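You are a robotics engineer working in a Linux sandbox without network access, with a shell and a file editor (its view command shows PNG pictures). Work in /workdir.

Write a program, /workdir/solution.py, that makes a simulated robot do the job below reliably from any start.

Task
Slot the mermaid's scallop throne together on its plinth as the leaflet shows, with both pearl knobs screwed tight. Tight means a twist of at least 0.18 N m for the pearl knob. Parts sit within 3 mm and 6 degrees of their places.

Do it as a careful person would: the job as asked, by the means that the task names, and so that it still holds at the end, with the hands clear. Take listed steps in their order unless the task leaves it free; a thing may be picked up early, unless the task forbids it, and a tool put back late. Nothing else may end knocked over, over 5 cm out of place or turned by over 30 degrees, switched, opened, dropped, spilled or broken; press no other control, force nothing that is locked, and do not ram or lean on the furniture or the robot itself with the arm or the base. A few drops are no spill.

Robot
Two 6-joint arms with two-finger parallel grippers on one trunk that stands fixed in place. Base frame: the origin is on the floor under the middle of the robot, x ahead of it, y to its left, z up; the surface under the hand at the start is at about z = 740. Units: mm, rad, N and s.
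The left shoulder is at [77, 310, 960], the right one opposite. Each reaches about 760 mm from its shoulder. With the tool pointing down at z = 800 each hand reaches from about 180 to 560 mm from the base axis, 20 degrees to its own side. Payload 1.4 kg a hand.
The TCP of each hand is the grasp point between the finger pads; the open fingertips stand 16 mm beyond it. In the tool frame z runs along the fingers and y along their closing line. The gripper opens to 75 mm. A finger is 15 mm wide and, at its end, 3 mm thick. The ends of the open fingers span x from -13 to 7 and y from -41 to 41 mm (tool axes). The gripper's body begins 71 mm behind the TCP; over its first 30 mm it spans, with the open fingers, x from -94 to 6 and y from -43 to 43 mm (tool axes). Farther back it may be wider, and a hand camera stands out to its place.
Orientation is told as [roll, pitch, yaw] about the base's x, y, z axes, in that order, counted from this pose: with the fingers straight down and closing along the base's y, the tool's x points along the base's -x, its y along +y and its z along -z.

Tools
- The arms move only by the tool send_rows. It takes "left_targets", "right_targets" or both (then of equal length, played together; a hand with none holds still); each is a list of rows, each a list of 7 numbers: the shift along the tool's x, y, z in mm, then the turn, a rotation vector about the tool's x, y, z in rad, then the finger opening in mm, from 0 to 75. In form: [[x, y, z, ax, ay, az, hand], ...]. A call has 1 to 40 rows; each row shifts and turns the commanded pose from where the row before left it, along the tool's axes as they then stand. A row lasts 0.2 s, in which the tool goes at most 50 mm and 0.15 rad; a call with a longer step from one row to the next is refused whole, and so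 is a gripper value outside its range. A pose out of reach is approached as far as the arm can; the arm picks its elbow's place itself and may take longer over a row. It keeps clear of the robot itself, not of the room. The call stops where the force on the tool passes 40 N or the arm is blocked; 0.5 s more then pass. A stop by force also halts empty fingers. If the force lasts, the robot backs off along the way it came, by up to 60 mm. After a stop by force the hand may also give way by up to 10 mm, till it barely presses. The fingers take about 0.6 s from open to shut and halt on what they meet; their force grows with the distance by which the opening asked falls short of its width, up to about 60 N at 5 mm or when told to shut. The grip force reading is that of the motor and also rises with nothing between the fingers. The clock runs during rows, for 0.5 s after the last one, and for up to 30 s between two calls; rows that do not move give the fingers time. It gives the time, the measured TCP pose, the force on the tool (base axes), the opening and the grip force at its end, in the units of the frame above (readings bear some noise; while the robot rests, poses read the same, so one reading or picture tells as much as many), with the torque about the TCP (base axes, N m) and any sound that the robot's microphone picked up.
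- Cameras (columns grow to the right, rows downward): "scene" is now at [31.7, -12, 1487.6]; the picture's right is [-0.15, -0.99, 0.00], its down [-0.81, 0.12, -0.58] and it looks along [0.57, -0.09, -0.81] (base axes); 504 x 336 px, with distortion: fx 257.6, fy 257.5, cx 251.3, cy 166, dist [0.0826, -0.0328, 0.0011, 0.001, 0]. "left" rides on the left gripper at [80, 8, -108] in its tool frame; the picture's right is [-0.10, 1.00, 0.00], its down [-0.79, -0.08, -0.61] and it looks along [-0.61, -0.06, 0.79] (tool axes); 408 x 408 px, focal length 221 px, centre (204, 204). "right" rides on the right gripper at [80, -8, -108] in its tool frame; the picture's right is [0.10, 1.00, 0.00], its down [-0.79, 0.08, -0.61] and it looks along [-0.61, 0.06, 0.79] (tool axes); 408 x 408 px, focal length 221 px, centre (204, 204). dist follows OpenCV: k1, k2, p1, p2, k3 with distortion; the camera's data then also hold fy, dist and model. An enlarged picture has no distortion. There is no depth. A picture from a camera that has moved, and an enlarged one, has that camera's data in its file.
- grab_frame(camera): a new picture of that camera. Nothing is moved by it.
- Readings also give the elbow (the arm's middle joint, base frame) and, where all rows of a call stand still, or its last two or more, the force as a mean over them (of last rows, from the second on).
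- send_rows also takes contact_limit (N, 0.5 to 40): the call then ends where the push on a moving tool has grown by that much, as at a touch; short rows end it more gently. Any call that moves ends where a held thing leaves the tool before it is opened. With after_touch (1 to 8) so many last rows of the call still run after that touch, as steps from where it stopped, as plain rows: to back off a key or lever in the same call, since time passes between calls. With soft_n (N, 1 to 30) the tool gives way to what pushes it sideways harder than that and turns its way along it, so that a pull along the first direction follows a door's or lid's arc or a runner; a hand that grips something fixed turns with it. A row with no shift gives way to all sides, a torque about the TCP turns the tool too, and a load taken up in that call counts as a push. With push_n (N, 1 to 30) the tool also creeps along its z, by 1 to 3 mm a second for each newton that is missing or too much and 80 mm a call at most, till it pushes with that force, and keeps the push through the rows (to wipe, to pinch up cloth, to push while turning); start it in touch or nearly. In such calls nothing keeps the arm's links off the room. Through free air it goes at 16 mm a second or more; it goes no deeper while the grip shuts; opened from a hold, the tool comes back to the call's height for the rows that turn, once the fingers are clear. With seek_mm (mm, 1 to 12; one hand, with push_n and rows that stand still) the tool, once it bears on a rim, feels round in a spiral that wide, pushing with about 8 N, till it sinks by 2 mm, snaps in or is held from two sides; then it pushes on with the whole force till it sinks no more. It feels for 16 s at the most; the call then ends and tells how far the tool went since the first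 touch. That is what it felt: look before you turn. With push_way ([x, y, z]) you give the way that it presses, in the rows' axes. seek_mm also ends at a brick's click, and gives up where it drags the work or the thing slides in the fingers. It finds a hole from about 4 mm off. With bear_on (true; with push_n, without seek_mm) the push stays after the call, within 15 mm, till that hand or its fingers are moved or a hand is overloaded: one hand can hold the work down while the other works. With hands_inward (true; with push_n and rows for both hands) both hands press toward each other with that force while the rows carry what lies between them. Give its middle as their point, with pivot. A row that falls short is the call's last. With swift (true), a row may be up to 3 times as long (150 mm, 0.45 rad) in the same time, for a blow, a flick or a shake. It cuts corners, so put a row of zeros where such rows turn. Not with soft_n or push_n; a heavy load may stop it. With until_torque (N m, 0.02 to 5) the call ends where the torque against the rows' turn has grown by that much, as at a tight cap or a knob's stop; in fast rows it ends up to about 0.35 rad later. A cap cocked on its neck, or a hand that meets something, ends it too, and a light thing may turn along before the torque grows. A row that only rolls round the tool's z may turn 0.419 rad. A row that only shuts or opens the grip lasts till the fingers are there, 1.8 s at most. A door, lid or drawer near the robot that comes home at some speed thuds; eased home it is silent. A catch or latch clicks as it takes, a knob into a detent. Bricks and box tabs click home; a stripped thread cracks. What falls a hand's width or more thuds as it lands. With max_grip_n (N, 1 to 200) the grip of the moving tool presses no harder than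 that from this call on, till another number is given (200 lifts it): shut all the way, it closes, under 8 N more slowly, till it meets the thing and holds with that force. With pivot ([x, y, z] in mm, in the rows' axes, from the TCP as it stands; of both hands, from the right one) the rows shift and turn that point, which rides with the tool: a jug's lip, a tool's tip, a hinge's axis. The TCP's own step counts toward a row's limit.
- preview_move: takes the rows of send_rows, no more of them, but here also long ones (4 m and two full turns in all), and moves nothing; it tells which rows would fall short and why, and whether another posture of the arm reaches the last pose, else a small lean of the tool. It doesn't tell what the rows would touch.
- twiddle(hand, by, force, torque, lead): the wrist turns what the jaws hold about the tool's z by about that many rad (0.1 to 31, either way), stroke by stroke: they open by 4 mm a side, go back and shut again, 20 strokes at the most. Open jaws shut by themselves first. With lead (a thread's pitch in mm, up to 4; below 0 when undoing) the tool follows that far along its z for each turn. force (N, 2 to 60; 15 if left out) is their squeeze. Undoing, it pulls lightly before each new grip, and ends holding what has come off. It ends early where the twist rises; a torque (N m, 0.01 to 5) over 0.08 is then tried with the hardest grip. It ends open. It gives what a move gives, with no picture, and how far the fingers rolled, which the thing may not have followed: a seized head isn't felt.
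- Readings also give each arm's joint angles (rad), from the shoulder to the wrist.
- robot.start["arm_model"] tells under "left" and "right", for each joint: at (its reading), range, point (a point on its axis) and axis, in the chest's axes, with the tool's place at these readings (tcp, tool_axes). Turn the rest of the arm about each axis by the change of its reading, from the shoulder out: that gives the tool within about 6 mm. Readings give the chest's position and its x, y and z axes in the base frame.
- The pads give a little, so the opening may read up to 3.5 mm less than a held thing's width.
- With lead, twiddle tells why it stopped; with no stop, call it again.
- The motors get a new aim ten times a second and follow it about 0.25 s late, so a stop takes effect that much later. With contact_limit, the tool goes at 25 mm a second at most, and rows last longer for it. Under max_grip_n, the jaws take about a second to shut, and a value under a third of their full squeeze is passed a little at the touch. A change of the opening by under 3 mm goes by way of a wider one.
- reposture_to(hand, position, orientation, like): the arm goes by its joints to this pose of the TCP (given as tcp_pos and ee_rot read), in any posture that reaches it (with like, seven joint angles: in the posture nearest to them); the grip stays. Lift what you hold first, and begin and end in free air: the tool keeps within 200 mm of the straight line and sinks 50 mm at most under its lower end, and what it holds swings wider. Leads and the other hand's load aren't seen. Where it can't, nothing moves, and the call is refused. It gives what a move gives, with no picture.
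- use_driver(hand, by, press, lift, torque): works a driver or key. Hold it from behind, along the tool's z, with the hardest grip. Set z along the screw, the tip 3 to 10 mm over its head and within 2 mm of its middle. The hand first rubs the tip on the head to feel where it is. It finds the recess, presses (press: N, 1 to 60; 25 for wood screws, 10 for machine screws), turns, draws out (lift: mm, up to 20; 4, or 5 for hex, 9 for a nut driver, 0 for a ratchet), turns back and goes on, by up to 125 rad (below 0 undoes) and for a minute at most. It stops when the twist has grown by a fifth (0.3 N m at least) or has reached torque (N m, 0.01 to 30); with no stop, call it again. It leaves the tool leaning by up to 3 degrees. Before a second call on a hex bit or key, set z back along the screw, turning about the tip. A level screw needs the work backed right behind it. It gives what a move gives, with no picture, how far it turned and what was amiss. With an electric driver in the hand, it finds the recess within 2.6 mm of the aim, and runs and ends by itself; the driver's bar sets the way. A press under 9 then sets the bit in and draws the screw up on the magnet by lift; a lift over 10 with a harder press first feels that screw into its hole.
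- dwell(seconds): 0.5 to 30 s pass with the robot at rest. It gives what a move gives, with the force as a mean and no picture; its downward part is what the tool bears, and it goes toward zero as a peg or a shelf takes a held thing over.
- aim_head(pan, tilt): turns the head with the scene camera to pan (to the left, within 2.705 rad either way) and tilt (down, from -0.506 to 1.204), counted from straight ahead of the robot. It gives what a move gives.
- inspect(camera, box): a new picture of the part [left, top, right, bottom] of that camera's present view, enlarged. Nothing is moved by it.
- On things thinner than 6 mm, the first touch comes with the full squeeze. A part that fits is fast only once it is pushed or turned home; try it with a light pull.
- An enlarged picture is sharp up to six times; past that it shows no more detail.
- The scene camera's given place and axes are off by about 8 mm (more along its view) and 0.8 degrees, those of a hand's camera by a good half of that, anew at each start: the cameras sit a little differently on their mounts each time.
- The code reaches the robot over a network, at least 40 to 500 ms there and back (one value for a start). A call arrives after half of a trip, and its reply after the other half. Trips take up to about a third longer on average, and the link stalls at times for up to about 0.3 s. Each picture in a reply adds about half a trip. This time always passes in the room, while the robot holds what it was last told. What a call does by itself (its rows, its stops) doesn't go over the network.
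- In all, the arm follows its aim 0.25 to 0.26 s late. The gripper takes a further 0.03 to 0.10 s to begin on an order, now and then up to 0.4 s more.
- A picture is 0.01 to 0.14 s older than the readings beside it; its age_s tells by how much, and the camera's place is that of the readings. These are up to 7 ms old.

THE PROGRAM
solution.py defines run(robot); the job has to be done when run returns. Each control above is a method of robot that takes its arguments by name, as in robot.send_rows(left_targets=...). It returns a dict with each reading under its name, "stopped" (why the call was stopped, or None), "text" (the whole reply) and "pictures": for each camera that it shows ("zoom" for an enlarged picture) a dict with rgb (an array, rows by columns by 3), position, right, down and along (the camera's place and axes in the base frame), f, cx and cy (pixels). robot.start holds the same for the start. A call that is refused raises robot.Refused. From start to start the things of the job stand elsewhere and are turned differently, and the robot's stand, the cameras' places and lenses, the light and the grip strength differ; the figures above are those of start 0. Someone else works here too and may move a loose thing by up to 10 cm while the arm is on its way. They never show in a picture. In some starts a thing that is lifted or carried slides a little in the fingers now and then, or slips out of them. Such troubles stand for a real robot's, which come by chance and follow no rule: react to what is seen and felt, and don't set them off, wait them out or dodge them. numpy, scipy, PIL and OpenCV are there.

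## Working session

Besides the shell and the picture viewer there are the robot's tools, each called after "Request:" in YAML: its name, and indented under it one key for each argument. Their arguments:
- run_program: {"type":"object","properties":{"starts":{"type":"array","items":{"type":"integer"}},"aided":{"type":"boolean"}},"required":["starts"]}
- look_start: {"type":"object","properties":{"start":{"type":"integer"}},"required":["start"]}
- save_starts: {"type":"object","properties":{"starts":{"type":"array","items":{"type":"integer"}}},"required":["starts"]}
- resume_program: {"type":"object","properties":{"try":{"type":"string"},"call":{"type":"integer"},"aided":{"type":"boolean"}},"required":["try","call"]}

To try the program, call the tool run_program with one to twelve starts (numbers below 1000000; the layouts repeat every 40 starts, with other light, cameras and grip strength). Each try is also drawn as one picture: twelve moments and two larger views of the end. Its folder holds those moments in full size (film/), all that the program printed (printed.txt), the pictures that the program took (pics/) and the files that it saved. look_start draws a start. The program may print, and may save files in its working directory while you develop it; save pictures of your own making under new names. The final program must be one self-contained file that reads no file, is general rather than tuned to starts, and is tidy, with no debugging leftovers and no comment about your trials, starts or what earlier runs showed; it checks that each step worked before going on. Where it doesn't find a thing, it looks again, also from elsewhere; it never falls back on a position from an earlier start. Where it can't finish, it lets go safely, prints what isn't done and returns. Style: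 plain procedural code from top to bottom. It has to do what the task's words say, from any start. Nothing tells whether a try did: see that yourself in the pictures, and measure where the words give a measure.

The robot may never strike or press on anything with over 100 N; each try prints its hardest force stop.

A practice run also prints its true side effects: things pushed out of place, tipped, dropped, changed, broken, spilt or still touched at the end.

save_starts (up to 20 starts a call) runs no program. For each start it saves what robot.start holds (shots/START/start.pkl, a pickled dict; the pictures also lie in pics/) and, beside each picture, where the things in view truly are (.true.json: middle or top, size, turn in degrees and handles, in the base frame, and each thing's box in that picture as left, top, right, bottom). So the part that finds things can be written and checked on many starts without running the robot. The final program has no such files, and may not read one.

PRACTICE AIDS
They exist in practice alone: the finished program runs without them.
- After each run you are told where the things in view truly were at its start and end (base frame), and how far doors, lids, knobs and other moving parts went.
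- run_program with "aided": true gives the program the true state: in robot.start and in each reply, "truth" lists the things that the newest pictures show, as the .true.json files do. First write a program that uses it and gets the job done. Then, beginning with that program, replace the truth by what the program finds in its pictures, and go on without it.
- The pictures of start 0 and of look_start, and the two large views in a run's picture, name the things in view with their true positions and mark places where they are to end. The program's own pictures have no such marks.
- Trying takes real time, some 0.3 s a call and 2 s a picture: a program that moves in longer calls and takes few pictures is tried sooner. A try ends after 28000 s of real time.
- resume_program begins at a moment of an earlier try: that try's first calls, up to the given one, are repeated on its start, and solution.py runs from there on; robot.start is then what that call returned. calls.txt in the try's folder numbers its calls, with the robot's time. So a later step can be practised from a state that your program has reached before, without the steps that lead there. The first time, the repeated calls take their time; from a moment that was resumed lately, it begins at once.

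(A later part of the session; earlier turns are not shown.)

```bash
cd /workdir && cat src/l_start.py src/m_knob.py src/n_job.py src/z_run.py; cat dbg.py main1.py dev.py build.py ed.py
```

```text
# ---------------------------------------------------------------- finding out where things are

LOOKOUTS = (('left', 330, 120), ('right', 330, -170), ('left', 450, 200), ('right', 450, -150), ('right', 330, -380),
            ('left', 330, 330))


def find_boards(chart):
    """Finds the boards that stand on the table, unless they are still where they were."""
    for name in loose_boards():
        pose, shares, _ = locate([chart], whole(name), place(name), ON_TABLE, [[]])
        if shares[0] < SURE + .1:
            pose, shares, _ = max((pose, shares, None), board_on_map(chart, name), key=lambda fit: fit[1][0])
        if shares[0] < SURE - .15:
            raise Trouble(f'the {name} is not found')
        put(name, pose, None)


def hand_map(hand, x, y):
    """A map of the table as a hand's camera sees it from above a point."""
    travel(hand, pointing((x, y, 960), 0, 12))
    chart = map_from([sight(hand, loose_boards(), layers(oblong(x, y, 900, 900), TABLE))[0]])
    chart['image'][covered(chart, [], 3)] = 0
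    park(hand)
    return chart


def find_loose(chart):
    """Finds the cushion and the knobs that have yet to be fitted; what the head can't see, the hands look for."""
    loose = [name for name in (*KNOBS, 'cushion') if name not in THINGS or THINGS[name]['on'] is None]
    count, cushion, knobs = len(set(loose) & set(KNOBS)), None, []

    def doubtful(pose):
        return any(gap(pose, empty)[0] < 12 for empty in ROBOT['empty spots'])

    for lookout in (None, *LOOKOUTS):
        chart = hand_map(*lookout) if lookout else chart
        cushion = cushion_on_map(chart) if cushion is None else cushion
        knobs += [pose for pose in knobs_on_map(chart) if all(gap(pose, known)[0] > 30 for known in knobs)]
        if sum(not doubtful(pose) for pose in knobs) >= count and (cushion is not None or 'cushion' not in loose):
            break
    knobs = sorted(sorted(knobs, key=doubtful)[:count], key=lambda pose: -pose[1, 3])
    for name, pose in zip(loose, knobs + [None] * (count - len(knobs)) + [cushion]):
        if pose is None:
            raise Trouble(f'the {name} is not found')
        THINGS[name] = dict(kind=name.split()[0], on=None, pose=pose)


def survey(pan):
    """Finds all things with the head turned to pan, and learns where the hands truly are."""
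    THINGS.clear()
    for hand in SIDES:
        ARMS[hand]['sightings'] = []
        park(hand)
    act('aim_head', pan=pan, tilt=1.)
    ROBOT['lens'] = ROBOT['controls'].grab_frame(camera='scene')['pictures']['scene']
    ROBOT['head'] = camera_pose(ROBOT['lens'])
    for name in BOARDS:
        THINGS[name] = dict(kind=name, on=None, pose=np.eye(4))
    for holder, parts in (('plate rack', IN_PLATE_RACK), ('rib rack', IN_RIB_RACK)):
        THINGS.update({name: dict(kind=name[:-2], on=holder, pose=pose) for name, pose in parts.items()})
    chart = table_map()
    for name in BOARDS:
        pose, shares, _ = board_on_map(chart, name)
        if shares[0] < SURE - .15:
            raise Trouble(f'the {name} is not found')
        put(name, pose, None)
    chart['pose'] = level_head() @ chart['pose']
    ROBOT['rack home'] = place('rib rack')
    find_loose(chart)
    note_clutter(chart)
    for hand, name in (('right', 'plinth'), ('left', 'rib rack')):
        middle = place(name)[:3, 3]
        way = outward(hand, middle)
        travel(hand, pointing(middle - 90 * way + 200 * UP, np.degrees(np.arctan2(way[1], way[0])), 20))
        if not sight(hand, [name], surround(name, 40))[1]:
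            raise Trouble(f'the {hand} camera does not find the {name}')
        park(hand)


def set_up(robot):
    """Calibrates the hands' cameras and surveys the table, if need be with the head turned another way."""
    ROBOT.update({'controls': robot, 'reply': robot.start, 'empty spots': []})
    for hand in SIDES:
        picture = robot.start['pictures'][hand]
        ARMS[hand] = dict(aim=read_pose(hand), opening=75, sightings=[], mount=camera_mount(hand, picture), lens=picture)
    for pan in (-.15, -.3, 0.):
        try:
            return survey(pan)
        except Trouble as trouble:
            print(f'Trouble: {trouble}')
    raise Trouble('not all things are found')


def back_off(hand):
    """Takes a hand up from its work, with what it holds; a thing that it has lost counts as lying under it."""
    relax(hand)
    for name in family(hand)[1:]:
        if not holds(hand, name):
            put(name, flat(place(name)), None)
    if tool_pose(hand)[2, 3] < 1000:
        draw_off(hand, 0 if family(hand)[1:] else np.clip(width(hand) + 10, 20, 75))
    park(hand)


def look_again():
    """Clears the view and finds all things on the table anew."""
    for hand in SIDES:
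        back_off(hand)
    chart = table_map()
    find_boards(chart)
    find_loose(chart)
    for name in on_table():
        if kind_of(name) in (*HEADS, 'panel', 'rail'):
            raise Trouble(f'the {name} has been dropped')
    for hand in SIDES:
        for name in family(hand)[1:]:
            if THINGS[name].get('spot') is not None:
                set_down(hand, name)


# ---------------------------------------------------------------- screwing the knobs on

KNOB_GRIP = GRIPS['knob'][0]
FREE_TURNS = 5.3
WIND_UP = 2.6  # degrees, about 0.3 N m beyond the wrist's friction


def stroke_of(hand, name, plinth, room):
    """Half of the wrist's longest stroke round a knob's place, in degrees, and that place turned to its middle."""
    goals = [PLACES[name][0] @ frame(yaw=-turn) for turn in range(0, 360, 10)]
    tools = plinth @ np.array(goals) @ KNOB_GRIP
    fine = [spare > 16 and clearance(gripper(40), tool, room, 3.) >= 3
            for tool, spare in zip(frame(z=5) @ tools, reach(hand, frame(z=20) @ tools))]
    runs = [(fine[first:] + fine + [False]).index(False) for first in range(len(goals))]
    half = 5 * (max(runs) - 1)
    return half, goals[np.argmax(runs)] @ frame(yaw=-half)


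def roll(hand, tool, start, end, sag, stride, push=0., **options):
    """Rolls the tool about its axis from start to end degrees, stride degrees a row; tells whether it got there."""
    aims = []
    for angle in np.linspace(start, end, int(abs(end - start) / stride) + 2):
        pose = tool @ frame(yaw=angle)
        aims.append(pressing(hand, nudged(as_read(hand, pose), sag), -push * UP, pose[:3, 3]))
    return play(hand, line(ARMS[hand]['aim'], aims[0], 6) + aims[1:], **options)


def start_thread(hand, name, goal, sag):
    """Turns a knob that sits on its post's tip by one stroke; tells whether it then withstands a pull."""
    roll(hand, frame(z=6) @ place('plinth') @ goal @ inv(THINGS[name]['pose']), 0, THINGS[name]['stroke'], sag, 8, 3)
    low = place(name)
    bring(hand, name, frame(z=3) @ low, 3, (0, 0, 4), sag=sag)
    if place(name)[2, 3] - low[2, 3] < 5:
        return True
    shift(hand, (0, 0, 10))
    return False


def roll_of(hand, tool):
    return wrap(heading(tool) - heading(tool_pose(hand)))


def close_on(hand, name, tool, angle, force):
    """Opens the fingers, rolls them round a knob to an angle and shuts them on it; returns the arm's sag there."""
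    grip(hand, 42)
    roll(hand, tool, roll_of(hand, tool), angle, lag(hand) * (.5, .5, .5, 0, 0, 0), 16, swift=True)
    settle(hand, tool @ frame(yaw=angle), 2., 2)
    sag = lag(hand)
    grip(hand, 0, force)
    if not holds(hand, name):
        raise Trouble(f'the {name} is not on its post')
    return sag


def set_on(hand, name):
    """Sets a held knob on its post and starts its thread."""
    THINGS[name]['pose'][:3, :3] = inv(KNOB_GRIP)[:3, :3]
    THINGS[name]['stroke'], goal = stroke_of(hand, name, place('plinth'), obstacles([name]))
    sag = insert(hand, name, goal, start_thread)
    bring(hand, name, place(name), sag=sag)
    put(name, frame(z=1) @ place('plinth') @ goal, 'plinth')
    THINGS[name]['to turn'] = FREE_TURNS * 360 - THINGS[name]['stroke']


def come_to(name):
    """Brings the handier hand round a knob on its post; returns it, the middle of its stroke and half of that stroke."""
    strokes = {hand: stroke_of(hand, name, place('plinth'), obstacles([name])) for hand in SIDES}
    there = {hand: gap(tool_pose(hand), place(name) @ KNOB_GRIP)[0] < 12 for hand in SIDES}
    hand = max(SIDES, key=lambda side: strokes[side][0] + 15 * there[side])
    half, THINGS[name]['pose'] = strokes[hand]
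    if half < 20:
        raise Trouble(f'no hand can turn the {name}')
    if not there[hand]:
        if there[other(hand)]:
            draw_off(other(hand), 42)
        approach(hand, name, KNOB_GRIP)
    return hand, THINGS[name]['pose'], half


def run_down(name):
    """Turns a knob down till it's just clear of the seat, which one knob alone would tip."""
    hand, goal, half = come_to(name)
    tool, count = frame(z=2) @ place('plinth') @ goal @ KNOB_GRIP, int(np.ceil(THINGS[name]['to turn'] / half / 2))
    half = THINGS[name]['to turn'] / count / 2
    for _ in range(count):
        sag = close_on(hand, name, tool, -half, 10)
        roll(hand, tool, -half, half, sag, 16, swift=True)
        THINGS[name]['to turn'] -= 2 * half
    draw_off(hand, 42)


def twist_home(hand, name, tool, half):
    """One stroke in small steps with the hardest grip; tells whether the knob withstood the full twist."""
    sag, angle, step, firm = close_on(hand, name, tool, -half, 200), -half, 2.5, 0
    while angle < half - step:
        roll(hand, tool, angle, angle + step, sag, 5)
        angle += step
        wound = -np.degrees(lag(hand)[5])
        firm = firm + 1 if wound > WIND_UP else 0
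        if firm == 2:
            break
        step = np.interp(wound, (1.2, 1.8, WIND_UP), (8, 3, .7))
    relax(hand)
    return firm == 2


def tighten(name):
    """Tightens a knob; the twist shows in how far the soft wrist winds up."""
    hand, goal, half = come_to(name)
    for _ in range(6):
        if twist_home(hand, name, frame(z=2) @ place('plinth') @ goal @ KNOB_GRIP, half):
            return draw_off(hand, 42)
        spot('plinth', surround('plinth', 30))
    raise Trouble(f'the {name} does not get tight')


# ---------------------------------------------------------------- the job

def lay_cushion(hand, goal):
    """Lays the cushion on the seat, front edge first."""
    name, leant = 'cushion', goal @ leaning('cushion', goal)
    travel_over(hand, place('plinth') @ leant @ inv(THINGS[name]['pose']), 45)
    for rise in (22, 9):
        bring(hand, name, frame(z=rise) @ place('plinth') @ leant)
        gauge(hand, name, goal)
    for rise in (5, 3.5):
        bring(hand, name, frame(z=rise) @ place('plinth') @ leant)
    settle(hand, frame(z=2) @ place('plinth') @ leant @ inv(THINGS[name]['pose']), 1.)
    sag = lag(hand)
    bring(hand, name, frame(z=-2) @ place(name), 3, (0, 0, -1.5), sag=sag)
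    let_go(hand, name, 'plinth', sag)
    try:
        measure_place(hand, name, goal)
    except Trouble:
        put(name, flat(place(name)), None)
        raise


def centre_cushion():
    """Where the cushion lies a little off its place, shuts the fingers lightly on it and slides it over."""
    name, goal = 'cushion', THINGS['cushion']['goal']
    grips = frame(z=9.5) @ frame(roll=10 * goal[1, 1]) @ frame(z=-7.5) @ np.array(GRIPS[name])
    options = [(ease(hand, [place(name)], [pose])[0, 0] - gap(tool_pose(hand), place(name) @ pose)[0] / 20, hand, pose)
               for hand in SIDES for pose in grips]
    _, hand, grip_pose = max(options, key=lambda option: option[0])
    aim = goal
    for limit in (1.5, 1.7, 2., 2.3, 2.6):
        if (np.linalg.norm(miss_of(name, goal), axis=1) < (limit, 4)).all():
            return
        approach(hand, name, grip_pose, 63)
        grip(hand, 0, 6)
        settle(hand, place('plinth') @ aim @ grip_pose, .7, 4)
        draw_off(hand, 63)
        measure_place(hand, name, goal)
        aim = aim @ frame(*-.6 * miss_of(name, goal)[0][:2].clip(-3, 3))
    raise Trouble('the cushion is not quite in its place')


def fit(name):
    """Takes a part from where it is and fits it."""
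    if kind_of(name) in FAR_GRIPS and THINGS[name]['on'] is None:
        lay_ready(name)
    elif THINGS[name]['on'] == 'rib rack':
        (return_rack if name == 'pink 1' else ready_rack)(name)
    hand = THINGS[name]['on']
    if hand not in SIDES:
        option = final_grip(name, place(name), place('plinth'), obstacles([name]))
        if not option:
            raise Trouble(f'no hand can fit the {name}')
        _, hand, grip_pose, target = option
        THINGS[name]['goal'] = min(places_of(name), key=lambda pose: gap(place('plinth') @ pose, target)[1])
        take(hand, name, grip_pose)
    goal = THINGS[name]['goal']
    if name in KNOBS:
        set_on(hand, name)
    elif name == 'cushion':
        lay_cushion(hand, goal)
    else:
        let_go(hand, name, 'plinth', insert(hand, name, goal, press_home))
        check_place(hand, name, goal)


def arrange():
    """Draws the racks and the plinth to where the arms can work at them, and clears their ways first."""
    draw_rack('plate rack', nearer_plate_rack(), 'rail 1')
    plinth, rack = plan_places()
    for name in (*KNOBS, 'cushion'):
        stow(name, plinth, rack)
    draw_rack('rib rack', rack, 'yellow 2')
    draw_plinth(plinth)


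def lay_ready(name):
    stow(name, place('plinth'), place('rib rack'))


def ready_rack(name):
    """Draws the rib rack to a better place, if this rib can't well be fitted from where it stands."""
    if rib_merit(name, place('rib rack')) < 0:
        goals = [frame(x, y) @ place('rib rack') @ frame(yaw=turn) for x in range(-100, 61, 20) for y in range(-80, 101, 20)
                 for turn in (-24, -12, 0, 12, 24)]
        goal, bend = rack_move([rib for rib, _ in RIBS[:-1] if THINGS[rib]['on'] == 'rib rack'], goals)
        draw_rack('rib rack', goal, 'yellow 2', bend=bend)


def return_rack(name):
    """Draws the rib rack back to about where it stood, by its last rib."""
    goal, bend = rack_move([name], homes(), home_costs)
    draw_rack('rib rack', goal, name, np.minimum((12, 8), (46, 28) - np.array(gap(ROBOT['rack home'], goal))), bend)


def check_seat():
    """Measures where the tightening has left the plinth and the seat."""
    for hand in SIDES:
        park(hand)
    find_board('plinth')
    check_place(None, 'seat', PLACES['seat'][0])


def check_throne():
    """Takes the hands away and makes sure that the parts on the seat are still in their places."""
    for hand in SIDES:
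        park(hand)
    find_board('plinth')
    view = head_view(surround('plinth', 10))
    for name in later(KNOBS[-1]):
        if not remeasure(name, [view], (1,) * 6) or (np.linalg.norm(miss_of(name, THINGS[name]['goal']), axis=1) > (3, 6)).any():
            print(f'The {name} may be out of its place.')


STEPS = [(arrange,), (lay_ready, 'cushion'), *[(fit, name) for name in ('panel 1', 'panel 2', 'rail 1', 'rail 2', 'seat')],
         *[(step, name) for name in KNOBS for step in (fit, run_down)], *[(tighten, name) for name in (KNOBS[1], *KNOBS)],
         (check_seat,), *[(fit, name) for name in later(KNOBS[-1])], (centre_cushion,), (check_throne,)]


def persist(step, *names):
    """Does a step; where it goes wrong, looks at the table again and has another go."""
    for attempt in range(5):
        try:
            if attempt:
                look_again()
            return step(*names)
        except Exception as trouble:
            print(f'Trouble: {trouble}')
    raise Trouble('the attempts are used up')


def free_spot(hand, name):
    """The nearest clear place on the table where a hand can set down what it holds."""
    held = THINGS[name]['pose']
    foot = -np.vstack(form_of(name)['solids'])[:, 2].min()
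    spots = np.array([frame(x, y, TABLE + foot, yaw=yaw) for x in range(260, 600, 30) for y in range(-450, 420, 30)
                      for yaw in range(0, 360, 30)])
    gaps = np.min([apart(name, spots, thing, place(thing)) for thing in on_table()], 0)
    spare = reach(hand, frame(z=35) @ spots @ inv(held))
    merit = gaps.clip(None, 50) + spare.clip(None, 30) - 999 * (beyond_table(name, spots) > -40)
    return spots[(merit - .02 * np.linalg.norm((spots - place(name))[:, :3, 3], axis=1)).argmax()]


def give_up(steps):
    """Sets down what the hands hold, takes them away, and tells which steps are left."""
    for hand in ARMS:
        try:
            back_off(hand)
            for name in family(hand)[1:]:
                THINGS[name]['spot'] = free_spot(hand, name)
                set_down(hand, name)
            park(hand)
        except Exception as trouble:
            print(f'Trouble: {trouble}')
    print('Not done: ' + ', '.join(' '.join([step.__name__.replace('_', ' '), *names]) for step, *names in steps))
def run(robot):
    steps = list(STEPS)
    try:
        set_up(robot)
        while steps:
            persist(*steps[0])
            steps.pop(0)
        print('The throne is built.')
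    except Exception as trouble:
        print(f'Giving up: {trouble}')
        give_up(steps)
# ---- development only
import pickle as _pk, time as _tm, functools as _ft
from PIL import Image as _Im
np.set_printoptions(precision=1,suppress=True,linewidth=200)
import builtins as _bi, glob as _gl
_LOG=open('log.txt','w',buffering=1)
def print(*a):
    _bi.print(*a,file=_LOG)
    if str(a[0]).startswith('Trouble:'):
        import traceback as tb,sys
        if not isinstance(sys.exc_info()[1],Trouble): _bi.print(tb.format_exc(),file=_LOG);_bi.print('BUG')
    if str(a[0]).startswith(('TROUBLE','== resumed','DONE','Trouble','The')): _bi.print(*a)
_N=[0];_T0=_tm.time();_VIEWS=[];_CALLS=[0];_TRUTH={}
def deg6(M):
    s=to_step(M);s[3:]=np.degrees(s[3:]);return s
def _now(): return f"[{ROBOT['reply']['time_s']:.0f}s #{_CALLS[0]}]"
def _draw(view,items,text):
    k=816/view['image'].shape[1] if view['image'].shape[1]<816 else 1
    im=cv2.resize((view['image']*1.3).clip(0,255).astype(np.uint8),None,fx=k,fy=k,interpolation=cv2.INTER_CUBIC)
    for j,name in enumerate(items):
        edges=seen_edges(view,whole(name) if j or name in BOARDS else form_of(name),place(name),blockers(family(name)))
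        if len(edges):
            u,_,_,ok=edge_pixels(view,edges,place(name))
            for x,y in ((u[ok]+.5)*k).astype(int): im[y,x]=im[y,x-1]=im[y-1,x]=((255,0,0),(0,255,0))[j%2]
    cv2.putText(im,text,(3,18),0,.6,(255,255,0),2)
    return im
def _save(views,items,text):
    _N[0]+=1
    for i,v in enumerate(views): _Im.fromarray(_draw(v,items,f'{_N[0]} {text}')).save(f'o{_N[0]:03d}_{i}.jpg',quality=85)
    return f'o{_N[0]}'
_LAST=[None]
_locate=locate
def locate(*a,**k):
    _LAST[0]=r=_locate(*a,**k);return r
def _fit(): return f'share {np.round(_LAST[0][1]*100).astype(int)} sd {_LAST[0][2]}' if _LAST[0] else '-'
class _Counted:
    def __init__(s,r): s.r=r;s.start=r.start;s.Refused=r.Refused
    def __getattr__(s,n):
        def f(**k):
            r=getattr(s.r,n)(**k);_CALLS[0]+=1
            for t in r.get('truth',[]) if k.get('camera')=='scene' else []: _TRUTH.setdefault('new',[]).append(t)
            e=[l for l in r['text'].split('\n') if not l.startswith(('left_','right_','chest','head','time_s')) and 'joints allow' not in l] if n not in('inspect','grab_frame') else []
            if e or r.get('stopped'): print('   >>',_CALLS[0],n,r.get('stopped'),str(e)[:500])
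            return r
        return f
_set_up=set_up
def set_up(robot): _set_up(_Counted(robot))
def _wrap(name,after):
    f=globals()[name]
    def g(*a,**k):
        _LAST[0]=None
        try: r=f(*a,**k)
        except Trouble as e:
            print('  FAIL',name,e,_fit());raise
        after(r,*a,**k);return r
    globals()[name]=g
def _before(name,say):
    f=globals()[name]
    def g(*a,**k):
        say(*a,**k);return f(*a,**k)
    globals()[name]=g
_head_view=head_view
def head_view(p):
    _TRUTH['new']=[];_VIEWS[:]=[_head_view(p)];return _VIEWS[0]
_wrap('spot',lambda r,n,p:print('    spot',n,_fit()[:11],place(n)[:2,3],round(heading(place(n)),1)))
def _sight(r,h,names,p):
    if not r[1] and len(names)==1 and names[0]!='plinth': snap('sight',r[0],h,names)
    e=arm_error(h,read_pose(h));print('    sight',h,r[1],_fit(),'err',e[:3],np.degrees(e[3:]),'' if r[1] else _save([r[0]],names[:1],'sight'))
_wrap('sight',_sight)
_rem=remeasure
def remeasure(n,views,*a,**k):
    old=place(n);r=_rem(n,views,*a,**k);print('    remeasure',n,r,_fit()[:14],deg6(inv(old)@place(n)),_save(views,[n]+[THINGS[n]['on']]*bool(THINGS[n]['on']),n));return r
_ih=in_hand
def in_hand(h,n,views):
    old=THINGS[n]['pose'];r=_ih(h,n,views);print('    in_hand',n,np.round(r*100),deg6(THINGS[n]['pose']@inv(old)),_save(views,[n,'plinth'],n));return r
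_GOAL=[None]
_before('gauge',lambda h,n,g:_GOAL.__setitem__(0,g))
_wrap('gauge',lambda r,h,n,g:print('   gauged',_now(),*miss_of(n,g)))
def _bring(r,h,n,pose,stride=6,force=(0,0,0),point=(0,0,0),sag=None):
    home=place('plinth')@_GOAL[0] if _GOAL[0] is not None else pose
    d=deg6(inv(home)@place(n));want=carry(inv(home)@pose,point);got=carry(inv(home)@place(n),point)
    print('     bring',_CALLS[0],'F',np.array(force)@home[:3,:3],'want',want,'miss',got-want,'ang',d[3:],'lag',lag(h)[:3])
_wrap('bring',_bring)
_wrap('wiggle',lambda r,h,n,p,*a,**k:print('     wiggled',deg6(inv(p)@place(n))))
_wrap('approach',lambda r,h,n,g,*a:print('   at grip',_now(),deg6(inv(place(n)@g)@tool_pose(h))))
def _take(h,n,g):
    _GOAL[0]=None;print('TAKE',_now(),n,h,'tilt',round(float(tilt_of(g))),'reach',reach(h,[place(n)@g]))
_before('take',_take)
_wrap('take',lambda r,h,n,g:print('   taken',_now(),'width',width(h),'lag',lag(h)[:3],'z',round(place(n)[2,3]-TABLE,1)))
_wrap('come_to',lambda r,n:print('   come_to',r[0],r[2]))
_wrap('travel',lambda r,h,p:print('    travel',_now(),h,deg6(inv(p)@tool_pose(h))))
_END=[None]
def _drag(n,p,hd,g):
    _END[0]=p(6)[-1];print('DRAG',_now(),n,'from',place(n)[:2,3],round(heading(place(n))),'to',_END[0][:2,3],round(heading(_END[0])))
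_before('drag',_drag)
_wrap('drag',lambda r,n,p,hd,g:print('   dragged',_now(),place(n)[:2,3],round(heading(place(n))),_save(_VIEWS,[n],n)))
_wrap('find_board',lambda r,n:None)
_wrap('measure_place',lambda r,h,n,g:print('PLACED',_now(),n,*miss_of(n,g),truth_of(n)))
def truth_of(n):
    T=_TRUTH.get('new',[]);P=[t for t in T if 'plinth' in t['name']];key=n.split()[0]
    if not P: return ''
    P=frame(*P[0]['centre'][:2],740,yaw=P[0]['yaw'])
    return [(carry(inv(P),t['centre']),round(wrap(t['yaw']-heading(P))),t['tilt']) for t in T if key in t['name'] and abs(carry(inv(P),t['centre'])[:2]).max()<110]
def snap(tag,*x):
    x=[{k:v for k,v in a.items() if isinstance(k,str)} if isinstance(a,dict) else a for a in x]
    _pk.dump((THINGS,ARMS,{k:v for k,v in ROBOT.items() if k!='controls'},{k:v for k,v in SHAPES.items() if k.startswith(('clutter','wall','leaflet'))},x),open(f'snap_{tag}{_CALLS[0]}.pkl','wb'))
def dump(tag):
    ROBOT['_time']=ROBOT['reply']['time_s']
    _pk.dump((THINGS,ARMS,{k:v for k,v in ROBOT.items() if k not in('controls','reply')},{k:v for k,v in SHAPES.items() if k.startswith(('clutter','wall','leaflet'))},_CALLS[0]),open(f'state_{tag}.pkl','wb'))
    print('== state',tag,_now(),'real',round(_tm.time()-_T0))
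def undump(robot):
    """finds the saved state that belongs to this moment"""
    ROBOT.update(controls=_Counted(robot),reply=robot.start)
    if 'left_tcp_pos' not in robot.start: act('dwell',seconds=.5)
    t=ROBOT['reply']['time_s'];best=None
    for f in sorted(_gl.glob('/workdir/runs/*/state_*.pkl')):
        try:
            st=_pk.load(open(f,'rb'));ts=st[2].get('_time') or [float(l.split()[1]) for l in open(f.rsplit('/',1)[0]+'/calls.txt') if l[0].isdigit() and int(l.split()[0])<=st[4]][-1]
        except Exception: continue
        d=abs(t-ts)+sum(gap(st[1][h]['aim'],read_pose(h))[0] for h in SIDES)/10
        if not best or d<best[0]: best=d,f,st
    a,b,c,d,n=best[2];_CALLS[0]+=n;THINGS.update(a);ARMS.update(b);ROBOT.update(c);SHAPES.update(d);ROBOT.setdefault('empty spots',[])
    print('== resumed',best[1][14:],round(best[0],1))

_before('look_again',lambda:(print('LOOK',_now()),dump(f'trouble{_CALLS[0]}')))
_tmap=table_map
def table_map(*a):
    c=_tmap(*a);_pk.dump({k:v for k,v in c.items() if isinstance(k,str)},open(f'chart{_CALLS[0]}.pkl','wb'));_Im.fromarray((c['image']*1.2).clip(0,255).astype(np.uint8)).save(f'chart{_CALLS[0]}.jpg');return c
_wrap('plan_places',lambda r:print('PLAN',r[0][:2,3],heading(r[0]),(r[1]-place('rib rack'))[:2,3],heading(r[1])))
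_wrap('roll',lambda r,h,t,a,b,s,st,*x,**k:print('      roll',_CALLS[0],round(a,1),round(b,1),'wound',round(-np.degrees(lag(h)[5]),1),'at',deg6(inv(t)@tool_pose(h))[:3],width(h)))
def run(robot):
    import traceback
    try:
        first=0
        if robot.start.get('time_s',1)>0: undump(robot);first=ROBOT['step']
        else: set_up(robot);ROBOT['step']=0;dump('setup')
        for k in range(first,len(STEPS)):
            ROBOT['step']=k;print('STEP',k,STEPS[k][0].__name__,*STEPS[k][1:]);persist(*STEPS[k]);ROBOT['step']=k+1;dump(f'{k+1:02d}')
        print('DONE',_now())
    except Exception as e:
        print('TROUBLE',_now(),repr(e));print(traceback.format_exc());dump('trouble');give_up(STEPS[ROBOT.get('step',0):])
"""dev helper: load src pieces into one namespace"""
import glob,pickle,os
os.environ.setdefault('OMP_NUM_THREADS','1')
_src=''.join(open(f).read() for f in sorted(glob.glob('/workdir/src/[a-y]_*.py')))
exec(compile(_src,'/workdir/_all.py','exec'),globals())
open('/workdir/_all.py','w').write(_src)
from PIL import Image
np.set_printoptions(precision=2,suppress=True,linewidth=200)
def show(ims,out='/workdir/v/a.png',cols=None,width=1600):
    cols=cols or int(np.ceil(np.sqrt(len(ims)*1.4)));cols=min(cols,len(ims))
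    h=max(i.shape[0] for i in ims);w=max(i.shape[1] for i in ims);M=np.zeros((h*((len(ims)-1)//cols+1),w*cols,3),np.uint8)
    for k,i in enumerate(ims): M[k//cols*h:,k%cols*w:][:i.shape[0],:i.shape[1]]=i
    if M.shape[1]>width: M=cv2.resize(M,None,fx=width/M.shape[1],fy=width/M.shape[1],interpolation=cv2.INTER_AREA)
    Image.fromarray(M).save(out)
def draw(view,items,k=1.5,text=''):
    im=cv2.resize((view['image']*1.3).clip(0,255).astype(np.uint8),None,fx=k,fy=k,interpolation=cv2.INTER_CUBIC)
    for j,(edges,pose) in enumerate(items):
        if len(edges)==0: continue
        u,_,_,ok=edge_pixels(view,edges,pose)
        for x,y in ((u[ok]+.5)*k).astype(int): im[y,x]=im[y,x-1]=[(255,0,0),(0,255,0),(0,255,255),(255,255,0)][j%4]
    cv2.putText(im,text,(3,14),0,.5,(255,255,0))
    return im
def pose_of(p):
    M=frame(*p['position']);M[:3,:3]=Rotation.from_matrix(np.c_[p['right'],p['down'],p['along']]).as_matrix();return M
def view_of(p): return make_view(p['rgb'],pose_of(p),p['f'],p['cx'],p['cy'])
def deg6(M):
    s=to_step(M);s[3:]=np.degrees(s[3:]);return s
def load_state(path):
    a,b,c,d,n=pickle.load(open(path,'rb'));THINGS.clear();THINGS.update(a);ARMS.update(b);ROBOT.update(c);SHAPES.update(d)
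    r={}
    for h in SIDES:
        M=ARMS[h]['aim'];r[h+'_tcp_pos']=M[:3,3];r[h+'_ee_rot']=Rotation.from_matrix((M@inv(DOWN))[:3,:3]).as_euler('xyz');r[h+'_gripper_width']=ARMS[h]['opening']
    ROBOT['reply']=r
"""build.py main.py : src/[a-y]*.py + main -> solution.py"""
import glob,sys
src=''.join(open(f).read() for f in sorted(glob.glob('/workdir/src/[a-y]_*.py')))
for f in sys.argv[1:]: src+='\n\n'+open(f).read()
open('/workdir/solution.py','w').write(src)
def sub(f,a,b):
    p='/workdir/'+(f if f.endswith('.py') else 'src/'+f+'.py');s=open(p).read()
    assert s.count(a)==1,(f,a[:60],s.count(a))
    open(p,'w').write(s.replace(a,b))
def redef(f,name,text):
    p='/workdir/src/'+f+'.py';s=open(p).read();i=s.index(f'def {name}(');j=s.find('\n\n\n',i)
    open(p,'w').write(s[:i]+text.strip('\n')+(s[j:] if j>0 else '\n'))
```

```bash
cd /workdir && cat t17.py; cat m16.py | head -60; cat m17.py; cat dry.sh; ls runs | tail -20; ls runs/036_start57 | grep -v '^o' | head -40; grep -n -A3 Trouble runs/036_start42/log.txt | head -60
```

```text
from m25 import *
load_state('runs/036_start57/state_02.pkl')
name='panel 1';opt=final_grip(name,place(name),place('plinth'),obstacles([name]));_,hand,g,t=opt
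ARMS[hand]['opening']=20
rise=np.vstack(form_of(name)['solids'])[:,2].max()-g[2,3]+42
pose=frame(z=rise)@place(name)@g
print(hand,deg6(pose),reach(hand,[pose]),deg6(ARMS[hand]['aim']))
for n in THINGS:
    if THINGS[n]['on'] is None: print(n,deg6(place(n)),[round(clearance(load(hand),p,[obstacle(form_of(n),place(n))],200)) for p in (pose,tool_pose(hand))])
print(solve(hand,as_read(hand,pose)),solve(hand,ARMS[hand]['aim']))
for arc in (0,.15,.3,.5):
    m=swing(hand,ARMS[hand]['aim'],as_read(hand,pose),arc);print(arc,[(round(clearance(load(hand),nudged(a,arm_error(hand,a)),obstacles(['wall']))),round(clearance(load(hand),nudged(a,arm_error(hand,a)),[obstacle(form_of('wall'),place('wall'))]))) for a in m])
from dev import *
import dev,time,lay
W=pickle.load(open('worlds2.pkl','rb'))
def world(s):
    if isinstance(s,str) and '/' in s: load_state(s);ground_plan.cache_clear();return
    T,S,tb,A=W[int(s)];THINGS.clear();THINGS.update({k:dict(v) for k,v in T.items()});SHAPES.update(S);ARMS.update(A)
    ROBOT['table']=tb;ground_plan.cache_clear()
from m16 import *
import dev
def fake_take(hand,name,g): print('   take',hand,name,round(float(tilt_of(g))),end='')
def fake_down(hand,name): goal=THINGS[name]['spot'];print(' ->',goal[:2,3],round(heading(goal)));put(name,goal,None)
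dev.take=fake_take;dev.set_down=fake_down
import sys
for s in sys.argv[1:]:
    world(s);t=time.time();ROBOT['rack home']=home=place('rib rack')
    g=nearer_plate_rack()
    if gap(g,place('plate rack'))[0]>1: print('   plate rack',(g-place('plate rack'))[:2,3],gap(g,place('plate rack')));put('plate rack',g,None)
    P,R=plan_places();print(s,P[:2,3],round(heading(P)),R[:2,3]-home[:2,3],round(heading(R)-heading(home)))
    def st():
      for n in KNOBS+('cushion',):
        try: stow(n,P,R)
        except Trouble as e: print('  !!',e)
    st()
    def fake_drag(n,p,h,g):
        e=p(6)[-1];o=best_grip(h,g,[e@inv(place(n))@place(h)],room=obstacles([h]));print('   drag',n,o and (round(o[0]),o[1],round(float(tilt_of(o[2])))),end='')
        if n=='plinth': e=tow_path(place(n),P,POSTS[int(g[0][0,3]>0)],6)[-1]
        else: e=R
        print(e[:2,3],round(heading(e)));put(n,e,None)
    dev.drag=fake_drag
    draw_rack('rib rack',R,'yellow 2');draw_plinth(P);P=place('plinth');R=place('rib rack')
    print('   dragged');st();out=[]
    for n in PLACES:
        if n in IN_RIB_RACK and n!='pink 1':
            dev.draw_rack=lambda n_,g,*a,**k:(print('   READY',n,(g-place(n_))[:2,3],round(heading(g)-heading(place(n_)))),put(n_,g,None));ready_rack(n)
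        if n=='pink 1': g,b=rack_move([n],homes(),home_costs);print('   home',np.round(gap(home,g)),b,(best_grip(n,HANDLES[n],[g@IN_RIB_RACK[n]]) or [0,0])[:2]);put('rib rack',g,None)
        o=final_grip(n,place(n),P,obstacles([n]))
        if not o or o[0]<18: out.append((n,)+((round(o[0]),o[1][0],round(float(tilt_of(o[2])))) if o else ('NONE',)))
        put(n,P@PLACES[n][0],'plinth')
    print('  ',' '.join(','.join(map(str,o)) for o in out),round(time.time()-t))
(python3 m17.py 0 1 2 3 4 5 6 7 8 9 > p1.txt 2>&1 & python3 m17.py 10 11 12 13 14 15 16 17 18 19 > p2.txt 2>&1; wait); cat p1.txt p2.txt | grep -v "dragged\|drag rib.*(3[0-9]\|take\|home.*(3[0-9]\|^ *[0-9]*$" | cut -c1-200 | head -120
031_start10
031_start2
031_start3
032_start0
033_start42
033_start43
033_start46
033_start50
034_start48
034_start49
034_start56
034_start59
035_start42
035_start48
035_start56
035_start59
036_start42
036_start46
036_start48
036_start57
calls.txt
chart7.jpg
chart7.pkl
chart83.jpg
chart83.pkl
chart88.jpg
chart88.pkl
chart93.jpg
chart93.pkl
chart98.jpg
chart98.pkl
film
film.png
log.txt
pics
printed.txt
solution.py
state_01.pkl
state_02.pkl
state_setup.pkl
state_trouble.pkl
state_trouble78.pkl
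state_trouble83.pkl
state_trouble88.pkl
state_trouble93.pkl
18:Trouble: the knob 1 is not where it was
19-LOOK [53s #16]
20-== state trouble16 [53s #16] real 103
21-    travel [66s #21] right [-1.4 -1.   0.4  0.2 -0.1  0. ]
--
329:Trouble: the seat does not go in
330-LOOK [616s #323]
331-== state trouble323 [616s #323] real 1092
332-    travel [626s #328] right [-2.4 -1.7  5.3 -0.4  0.8  0.5]
--
968:Trouble: the pink 1 is not quite in its place
969-LOOK [1814s #993]
970-== state trouble993 [1814s #993] real 3401
971-    travel [1825s #997] left [ 1.6 -5.  -4.6 -0.1  1.1 -0.4]
--
1036:Trouble: the right arm has no clear way
1037-LOOK [1904s #1050]
1038-== state trouble1050 [1904s #1050] real 3611
1039-    travel [1919s #1055] right [-4.2 -1.7  7.  -0.6 -0.1 -0.4]
```

```bash
cd /workdir && python3 t17.py | head -40; sed -n 940,1075p runs/036_start42/log.txt | cut -c1-220
```

```text
right [ 390.98 -399.44  860.    -97.38  151.38    0.  ] [73.94] [ 258.29 -385.05 1133.24   -0.34  143.43    1.07]
plinth [332.71 -11.99 740.     0.     0.   -65.05] [160, 200]
seat [ 282.01 -218.85  740.      0.      0.     -3.88] [103, 200]
plate rack [ 371.87 -390.73  740.     -0.     -0.   -114.5 ] [88, 200]
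rib rack [413.99 247.89 740.    -0.    -0.   -99.73] [200, 200]
knob 1 [240.09 142.47 740.     0.     0.    -0.39] [200, 200]
knob 2 [ 241.26 -339.77  740.      0.      0.     30.33] [148, 200]
cushion [456.71  81.36 740.     0.     0.    -5.84] [200, 200]
wall [ -71.33 -433.22  740.     -0.     -0.    -99.35] [16, 46]
clutter 0 [  0.   0. 740.   0.   0.   0.] [200, 200]
clutter 1 [  0.   0. 740.   0.   0.   0.] [200, 200]
clutter 2 [  0.   0. 740.   0.   0.   0.] [200, 200]
leaflet 3 [549.15 -87.73 740.     0.     0.   170.92] [200, 200]
leaflet 4 [513.39 -77.03 740.     0.     0.   171.47] [58, 200]
(array([-0.16,  0.38,  1.85,  0.89,  1.54, -1.3 ]), np.float64(158.88027615691936)) (array([-0.58, -0.39,  1.55,  1.43,  1.23, -0.48]), np.float64(107.20903263288835))
0 [(40, 40), (40, 40), (40, 39), (40, 35), (40, 24), (40, 12), (40, 2), (40, -5), (40, -7), (40, -6), (40, -1), (40, 4), (40, 8), (36, 12), (30, 14), (26, 16)]
0.15 [(40, 40), (40, 40), (40, 40), (40, 40), (40, 36), (40, 24), (40, 12), (40, 3), (40, -2), (40, -3), (40, 0), (40, 4), (40, 9), (40, 12), (40, 14), (26, 16)]
0.3 [(40, 40), (40, 40), (40, 40), (40, 40), (40, 40), (40, 38), (40, 27), (40, 17), (40, 8), (40, 3), (40, 1), (40, 3), (40, 6), (40, 10), (40, 12), (40, 14), (26, 16)]
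0.5 [(40, 40), (40, 40), (40, 40), (40, 40), (40, 40), (40, 40), (40, 40), (40, 40), (40, 33), (40, 23), (40, 15), (40, 10), (40, 6), (40, 6), (40, 7), (40, 9), (40, 11), (40, 13), (40, 15), (26, 16)]
   taken [1778s #972] width 5.1 lag [6.4 1.6 1.9] z 64.9
    travel [1784s #973] left [-4.8 -3.9 -2.9  0.3 -0.5 -1.1]
    spot plinth share [90]  [430.  -25.7] -85.6
    sight left True share [76] sd [0.4 0.2 0.3 0.1 0.1 0.1] err [ 16.2  19.7 -10.7] [1.7 4.  1.1] 
    in_hand pink 1 [74. 96.] [-0.2  0.3 -0.9 -0.1 -0.3 -0.6] o109
   gauged [1784s #975] [ 4.8 -5.6 54.4] [ 7.1 -5.6  1.8]
     bring 976 F [0. 0. 0.] want [ 2.6  0.8 34.7] miss [ 0.5 -0.4 -0.3] ang [ 7.7 -5.   0.6] lag [ 4.3  2.6 -4.4]
     bring 977 F [0. 0. 0.] want [ 2.6  0.8 25.7] miss [-0.3  0.9 -1.3] ang [ 8.  -4.8  0.1] lag [ 3.3  2.6 -3.1]
    spot plinth share [92]  [429.9 -25.7] -85.6
    sight left True share [74] sd [0.3 0.1 0.2 0.1 0.1 0.1] err [ 14.5  19.3 -11.1] [1.5 4.  1. ] 
    in_hand pink 1 [83. 98.] [-0.5  0.   0.6 -0.2  0.1 -0. ] o110
   gauged [1789s #979] [ 4.5  0.4 23.7] [ 8.1 -4.8  0.3]
     bring 980 F [0. 0. 0.] want [ 2.7  0.8 21.7] miss [ 1.2  0.1 -0.3] ang [ 8.1 -4.8  0.3] lag [ 3.4  4.1 -3. ]
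     bring 981 F [0. 0. 0.] want [ 2.7  0.8 20.2] miss [ 0.5  0.  -0. ] ang [ 8.1 -4.8  0.3] lag [ 3.5  5.  -3. ]
     bring 982 F [ 0. -0. -2.] want [-1.9 -0.  -0. ] miss [-1.7 -1.7 -0.6] ang [ 7.6 -5.1  0.6] lag [ -1.8   8.3 -15.1]
     bring 983 F [ 0.  -2.5 -2. ] want [-1.9 -3.4 -1. ] miss [-1.  -4.2 -5.2] ang [ 6.8 -5.1  0.5] lag [-24.    9.1 -19.5]
     bring 984 F [-2.  -1.2 -2. ] want [-6.4 -3.4 -4. ] miss [-0.6 -2.2 -3.9] ang [ 7.1 -5.1  0.5] lag [-14.9  24.1 -24.5]
     bring 985 F [-1. -1. -3.] want [-6.4 -3.4 -7. ] miss [-0.2 -2.2 -6. ] ang [-0.4 -0.3  0. ] lag [-12.   17.9 -18.2]
     wiggled [ 1.4 -2.4  0.1 -0.8 -0.8 -0.1]
    spot plinth share [91]  [430.  -25.6] -85.6
    sight left True share [71] sd [0.3 0.1 0.2 0.1 0.1 0. ] err [16.  19.4 -6.9] [1.6 3.6 1.3] 
    in_hand pink 1 [72. 96.] [ 1.2 -0.1 -1.4  0.7 -0.1  0.4] o111
   gauged [1806s #988] [-0.4 -1.3  1.2] [-0.8 -1.2 -0.9]
     bring 989 F [0. 0. 0.] want [-0.4 -1.3  1.2] miss [-1.2  2.4  1.4] ang [-0.6 -1.5 -0.6] lag [ 1.7  3.1 -4.5]
    spot plinth share [91]  [430.  -25.7] -85.6
    sight left True share [74] sd [0.3 0.1 0.2 0.  0.1 0. ] err [13.9 19.4 -7.4] [1.8 4.  1.3] 
    remeasure pink 1 True share [72 96]  [-0.  -2.3  1.7 -0.6  0.2 -1.1] o112
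PLACED [1814s #993] pink 1 [-0.  -2.3  1.7] [-0.6  0.2 -1.1] 
Trouble: the pink 1 is not quite in its place
LOOK [1814s #993]
== state trouble993 [1814s #993] real 3401
    travel [1825s #997] left [ 1.6 -5.  -4.6 -0.1  1.1 -0.4]
TAKE [1826s #1001] pink 1 right tilt 35 reach [48.5]
    travel [1833s #1002] right [ 2.1 -4.2 -4.   0.2 -0.   0.3]
    spot plinth share [90]  [429.8 -25.7] -85.6
    sight right True share [78] sd [0.4 0.2 0.3 0.1 0.1 0.1] err [16.3 14.  -0.9] [-1.4 -3.4  1. ] 
    remeasure pink 1 True share [72 96]  [-0.1  0.1  0.   0.   0.   0.5] o113
   at grip [1838s #1006] [ 1.2 -1.1  0.1 -0.2  0.  -0.1]
     bring 1008 F [0. 0. 0.] want [0. 0. 0.] miss [-0.5  0.1 -0.5] ang [-0.2  0.2 -0.3] lag [-5.9  3.9  3.9]
     wiggled [-1.1 -0.6 34.6  0.1  0.1  0.1]
   taken [1845s #1009] width 5.1 lag [-4.6  3.2  4.8] z 139.4
    travel [1846s #1010] right [ 5.6 -3.3  2.3 -0.6 -0.3  0.2]
    spot plinth share [91]  [429.8 -25.7] -85.6
    sight right True share [79] sd [0.3 0.1 0.3 0.1 0.1 0.1] err [16.2 13.9 -0.1] [-1.2 -3.4  1.2] 
    in_hand pink 1 [80. 97.] [ 0.  -0.2 -0.4  0.   0.2  0.1] o114
   gauged [1846s #1012] [ 5.8  3.4 44.6] [ 7.4 -4.7  0.7]
     bring 1013 F [0. 0. 0.] want [ 2.6  0.8 34.7] miss [ 0.2  0.2 -0.6] ang [ 8.  -5.1  0.4] lag [-4.4  3.3  4.9]
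     bring 1014 F [0. 0. 0.] want [ 2.6  0.8 25.7] miss [ 0.1 -0.2  1. ] ang [ 8.  -5.1  0.3] lag [-4.1  3.3  3.9]
    spot plinth share [91]  [429.8 -25.7] -85.6
    sight right True share [76] sd [0.3 0.1 0.3 0.1 0.1 0.1] err [16.5 14.2 -0.6] [-1.2 -3.2  1.1] 
    in_hand pink 1 [81. 98.] [-0.1 -0.1 -0.2  0.1  0.   0.1] o115
   gauged [1850s #1016] [ 2.6  0.6 26.1] [ 7.9 -5.1  0.2]
     bring 1017 F [0. 0. 0.] want [ 2.7  0.8 21.7] miss [-0.2  0.5  0.7] ang [ 8.1 -5.   0.3] lag [-4.3  3.1  3.2]
     bring 1018 F [0. 0. 0.] want [ 2.7  0.8 20.2] miss [-1.2 -0.1 -0.3] ang [ 8.1 -5.   0.3] lag [-4.   1.9  3.5]
     bring 1019 F [ 0. -0. -2.] want [-1.9  0.   0. ] miss [ 3.3 -2.6  0.1] ang [ 7.6 -5.4  0.2] lag [-7.7  0.2 -5.9]
     bring 1020 F [-0.  -2.5 -2. ] want [-1.9 -3.4 -1. ] miss [ 3.3 -5.4  0.1] ang [ 7.3 -5.2  0.6] lag [-30.   -2.6 -12.1]
     bring 1021 F [0. 0. 0.] want [ 5.9 -7.8 15.9] miss [0.  4.2 1.4] ang [ 8.1 -4.9  0.4] lag [-7.   2.4  2.4]
     bring 1023 F [0. 0. 0.] want [-2.7  0.8 34.7] miss [ 1.1 -0.8 -0.8] ang [ 7.8  4.4 -0.5] lag [-4.3  3.   5.2]
     bring 1024 F [0. 0. 0.] want [-2.7  0.8 25.7] miss [-1.1  0.3  2.3] ang [ 8.   5.3 -0.2] lag [-4.6  2.4  2.9]
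    spot plinth share [91]  [429.8 -25.7] -85.6
    sight right True share [76] sd [0.3 0.1 0.2 0.1 0.1 0. ] err [14.4 14.5 -0.7] [-1.2 -3.5  1. ] 
    in_hand pink 1 [84. 92.] [-0.6  0.1  1.   0.1 -0.1  0.1] o116
   gauged [1864s #1026] [-5.1 -0.1 27.5] [ 8.   5.4 -0.3]
     bring 1027 F [0. 0. 0.] want [-2.7  0.8 21.7] miss [-1.  -0.8  2.2] ang [ 7.9  5.5 -0.4] lag [-4.   2.3  0.7]
     bring 1028 F [0. 0. 0.] want [-2.7  0.8 20.2] miss [-0.   1.1  1.8] ang [ 8.3  5.1 -0.4] lag [-4.6  2.4 -1. ]
     bring 1029 F [ 0. -0. -2.] want [ 1.9 -0.   0. ] miss [ 2.6 -1.5 -0.6] ang [ 7.9  4.7 -0.6] lag [ -8.9  -0.4 -10.6]
     bring 1030 F [-0.  -2.5 -2. ] want [ 1.9 -3.4 -1. ] miss [ 1.9 -5.2 -2.1] ang [ 7.2  4.7 -0.7] lag [-30.8  -3.  -15.7]
     bring 1031 F [0. 0. 0.] want [-0.8 -7.6 13.6] miss [ 0.   3.  -0.9] ang [ 7.9  4.6 -0.5] lag [-6.5  2.2  0.1]
     bring 1033 F [0. 0. 0.] want [ 2.6  0.8 34.7] miss [-2.6 -0.3  3.2] ang [ 8.3 -4.4  0.4] lag [-4.3  3.4  1. ]
     bring 1034 F [0. 0. 0.] want [ 2.6  0.8 25.7] miss [-0.9 -1.2  1.9] ang [ 7.9 -5.   0.3] lag [-3.2  2.6 -1. ]
    spot plinth share [91]  [429.8 -25.7] -85.6
    sight right True share [77] sd [0.3 0.1 0.3 0.1 0.1 0. ] err [16.4 14.  -0.4] [-1.1 -3.1  1. ] 
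    in_hand pink 1 [85. 97.] [ 0.8 -0.1 -0.8  0.1  0.1 -0. ] o117
   gauged [1879s #1036] [ 2.9  0.1 28. ] [ 7.9 -5.   0.2]
     bring 1037 F [0. 0. 0.] want [ 2.7  0.8 21.7] miss [-0.1 -0.1  0.9] ang [ 7.9 -5.   0.2] lag [-3.3  2.4 -1.9]
     bring 1038 F [0. 0. 0.] want [ 2.7  0.8 20.2] miss [2.2 1.8 0.2] ang [ 8.1 -5.2  0.3] lag [-5.   4.2 -2.1]
     bring 1039 F [ 0. -0. -2.] want [-1.9  0.   0. ] miss [ 1.2 -0.9 -0.2] ang [ 8.  -5.3  0.5] lag [ -9.5   0.7 -10.9]
     bring 1040 F [-0.  -2.5 -2. ] want [-1.9 -3.4 -1. ] miss [ 0.9 -4.3  0.1] ang [ 7.7 -5.3  0.7] lag [-30.9  -2.9 -17.2]
     bring 1041 F [-2.  -1.2 -2. ] want [-6.4 -3.4 -4. ] miss [-1.1 -2.1 -2.1] ang [ 7.8 -4.9  0.8] lag [-20.8  12.6  -7. ]
     bring 1042 F [-1. -1. -3.] want [-6.4 -3.4 -7. ] miss [-0.1 -2.5 -8.3] ang [-0.1 -1.1  0.3] lag [-17.3   2.   -5.8]
     wiggled [ 1.2 -0.4 -0.4 -0.3 -0.4 -0.5]
    spot plinth share [91]  [429.8 -25.6] -85.6
    sight right True share [78] sd [0.3 0.1 0.2 0.  0.1 0. ] err [16.3 15.9  0.6] [-1.1 -3.4  1.3] 
    in_hand pink 1 [77. 98.] [ 0.4  0.1  0.4 -0.4 -0.2  0.1] o118
   gauged [1897s #1045] [-0.3 -0.8  0.9] [-0.4 -0.4 -0.2]
     bring 1046 F [0. 0. 0.] want [-0.3 -0.8  0.9] miss [-2.5 -0.3  1.3] ang [0. 0. 0.] lag [-3.9  2.5 -3.4]
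    spot plinth share [92]  [429.8 -25.7] -85.6
    sight right True share [76] sd [0.3 0.1 0.2 0.  0.1 0. ] err [16.7 13.8 -0.4] [-1.2 -3.5  1.2] 
    remeasure pink 1 True share [81 97]  [-0.4 -0.7  1.2 -0.   0.1 -0.3] o119
PLACED [1904s #1050] pink 1 [-0.4 -0.7  1.2] [-0.   0.1 -0.3] 
== state 22 [1904s #1050] real 3609
STEP 22 fit cushion
TAKE [1904s #1050] cushion right tilt 15 reach [57.6]
  FAIL travel the right arm has no clear way -
  FAIL approach the right arm has no clear way -
  FAIL take the right arm has no clear way -
Trouble: the right arm has no clear way
LOOK [1904s #1050]
== state trouble1050 [1904s #1050] real 3611
    travel [1919s #1055] right [-4.2 -1.7  7.  -0.6 -0.1 -0.4]
TAKE [1919s #1058] cushion right tilt 15 reach [57.6]
    travel [1926s #1059] right [-4.2 -1.8 -0.8 -0.7 -0.1 -0.6]
    sight right True share [83] sd [0.2 0.2 0.3 0.1 0.1 0.1] err [18.9  9.3 -4. ] [-0.9 -2.6  2.2] 
    remeasure cushion True share [90] sd  [ 0.2 -0.2  1.  -0.1 -0.4  0.1] o120
   at grip [1930s #1064] [-0.7  0.4 -1.2  0.1  0.2 -0.1]
   taken [1934s #1066] width 52.7 lag [-1.5  1.6  6.3] z 27.6
    travel [1944s #1067] right [ 1.4 -4.3 -0.4  0.3 -0.3  0.1]
     bring 1068 F [0. 0. 0.] want [0. 0. 0.] miss [-2.1 -0.4 -2.5] ang [0.3 0.4 0.3] lag [-5.3  2.9  0.8]
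    spot plinth share [87]  [429.7 -25.8] -85.7
    sight right True share [76] sd [0.1 0.1 0.1 0.1 0.1 0. ] err [18.2 15.7  0.3] [-0.6 -2.7  1.6] 
    in_hand cushion [84. 88.] [ 0.  -0.2  0.3 -0.1  0.1 -0.1] o121
   gauged [1946s #1070] [ 0.   0.3 25.5] [-12.5  -0.1   0.5]
     bring 1071 F [0. 0. 0.] want [ 0.   0.5 14.2] miss [0.5 1.5 1. ] ang [-12.2  -0.4   0.1] lag [-3.7  2.6 -0.2]
    spot plinth share [87]  [429.7 -25.8] -85.7
    sight right True share [71] sd [0.1 0.1 0.1 0.1 0.1 0.1] err [18.4 15.5 -0.4] [-0.7 -2.8  1.8] 
    in_hand cushion [84. 88.] [-0.1 -0.   0.  -0.1 -0.  -0. ] o122
   gauged [1950s #1073] [ 0.4  1.9 14.5] [-12.1  -0.4   0.3]
     bring 1074 F [0. 0. 0.] want [ 0.   0.5 10.2] miss [ 0.4 -0.7 -1. ] ang [-11.9   0.    0.1] lag [-4.4  2.1  0.8]
     bring 1075 F [0. 0. 0.] want [0.  0.5 8.7] miss [ 0.4  0.  -0.5] ang [-12.    0.1  -0.2] lag [-4.4  1.6  1.2]
     bring 1076 F [-0.   0.  -1.5] want [0.5 0.6 6.2] miss [ 1.2  1.2 -1. ] ang [-11.8  -0.2  -0.3] lag [-5.6  1.  -2.9]
     bring 1077 F [0. 0. 0.] want [1.6 1.8 5.2] miss [-1.1 -0.1  0.4] ang [-11.7  -0.1  -0.3] lag [-4.6  2.6  0.8]
    spot plinth share [86]  [429.7 -25.7] -85.7
    sight right True share [79] sd [0.1 0.1 0.1 0.1 0.  0. ] err [16.8 17.5 -0.8] [-0.6 -2.6  1.9] 
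    remeasure cushion True share [89 91]  [ 1.1  3.1  0.6 -0.2 -0.1 -0.2] o123
PLACED [1959s #1081] cushion [1.1 3.1 0.6] [-0.2 -0.1 -0.2] 
== state 23 [1959s #1081] real 3692
STEP 23 centre_cushion
    travel [1963s #1082] right [ 2.6 -2.3  5.1 -0.1  0.4 -0. ]
    spot plinth share [87]  [429.6 -25.7] -85.6
    sight right True share [78] sd [0.1 0.1 0.1 0.  0.  0. ] err [16.2 15.7  0.2] [-1.1 -2.8  1.8] 
    remeasure cushion True share [86 96]  [-0.1 -0.   0.1 -0.4 -0.2 -0.1] o124
   at grip [1969s #1088] [ 0.5 -1.  -0.2  0.1 -0.1  0.3]
    spot plinth share [88]  [429.7 -25.7] -85.6
    sight right True share [74] sd [0.1 0.1 0.1 0.1 0.  0. ] err [17.3 14.7  0. ] [-1.  -2.7  1.5] 
    remeasure cushion True share [88 92]  [ 0.6 -0.1  0.4 -0.2 -0.2  0.5] o125
PLACED [1977s #1096] cushion [ 0.6 -0.1  0.4] [-0.2 -0.2  0.5] 
```

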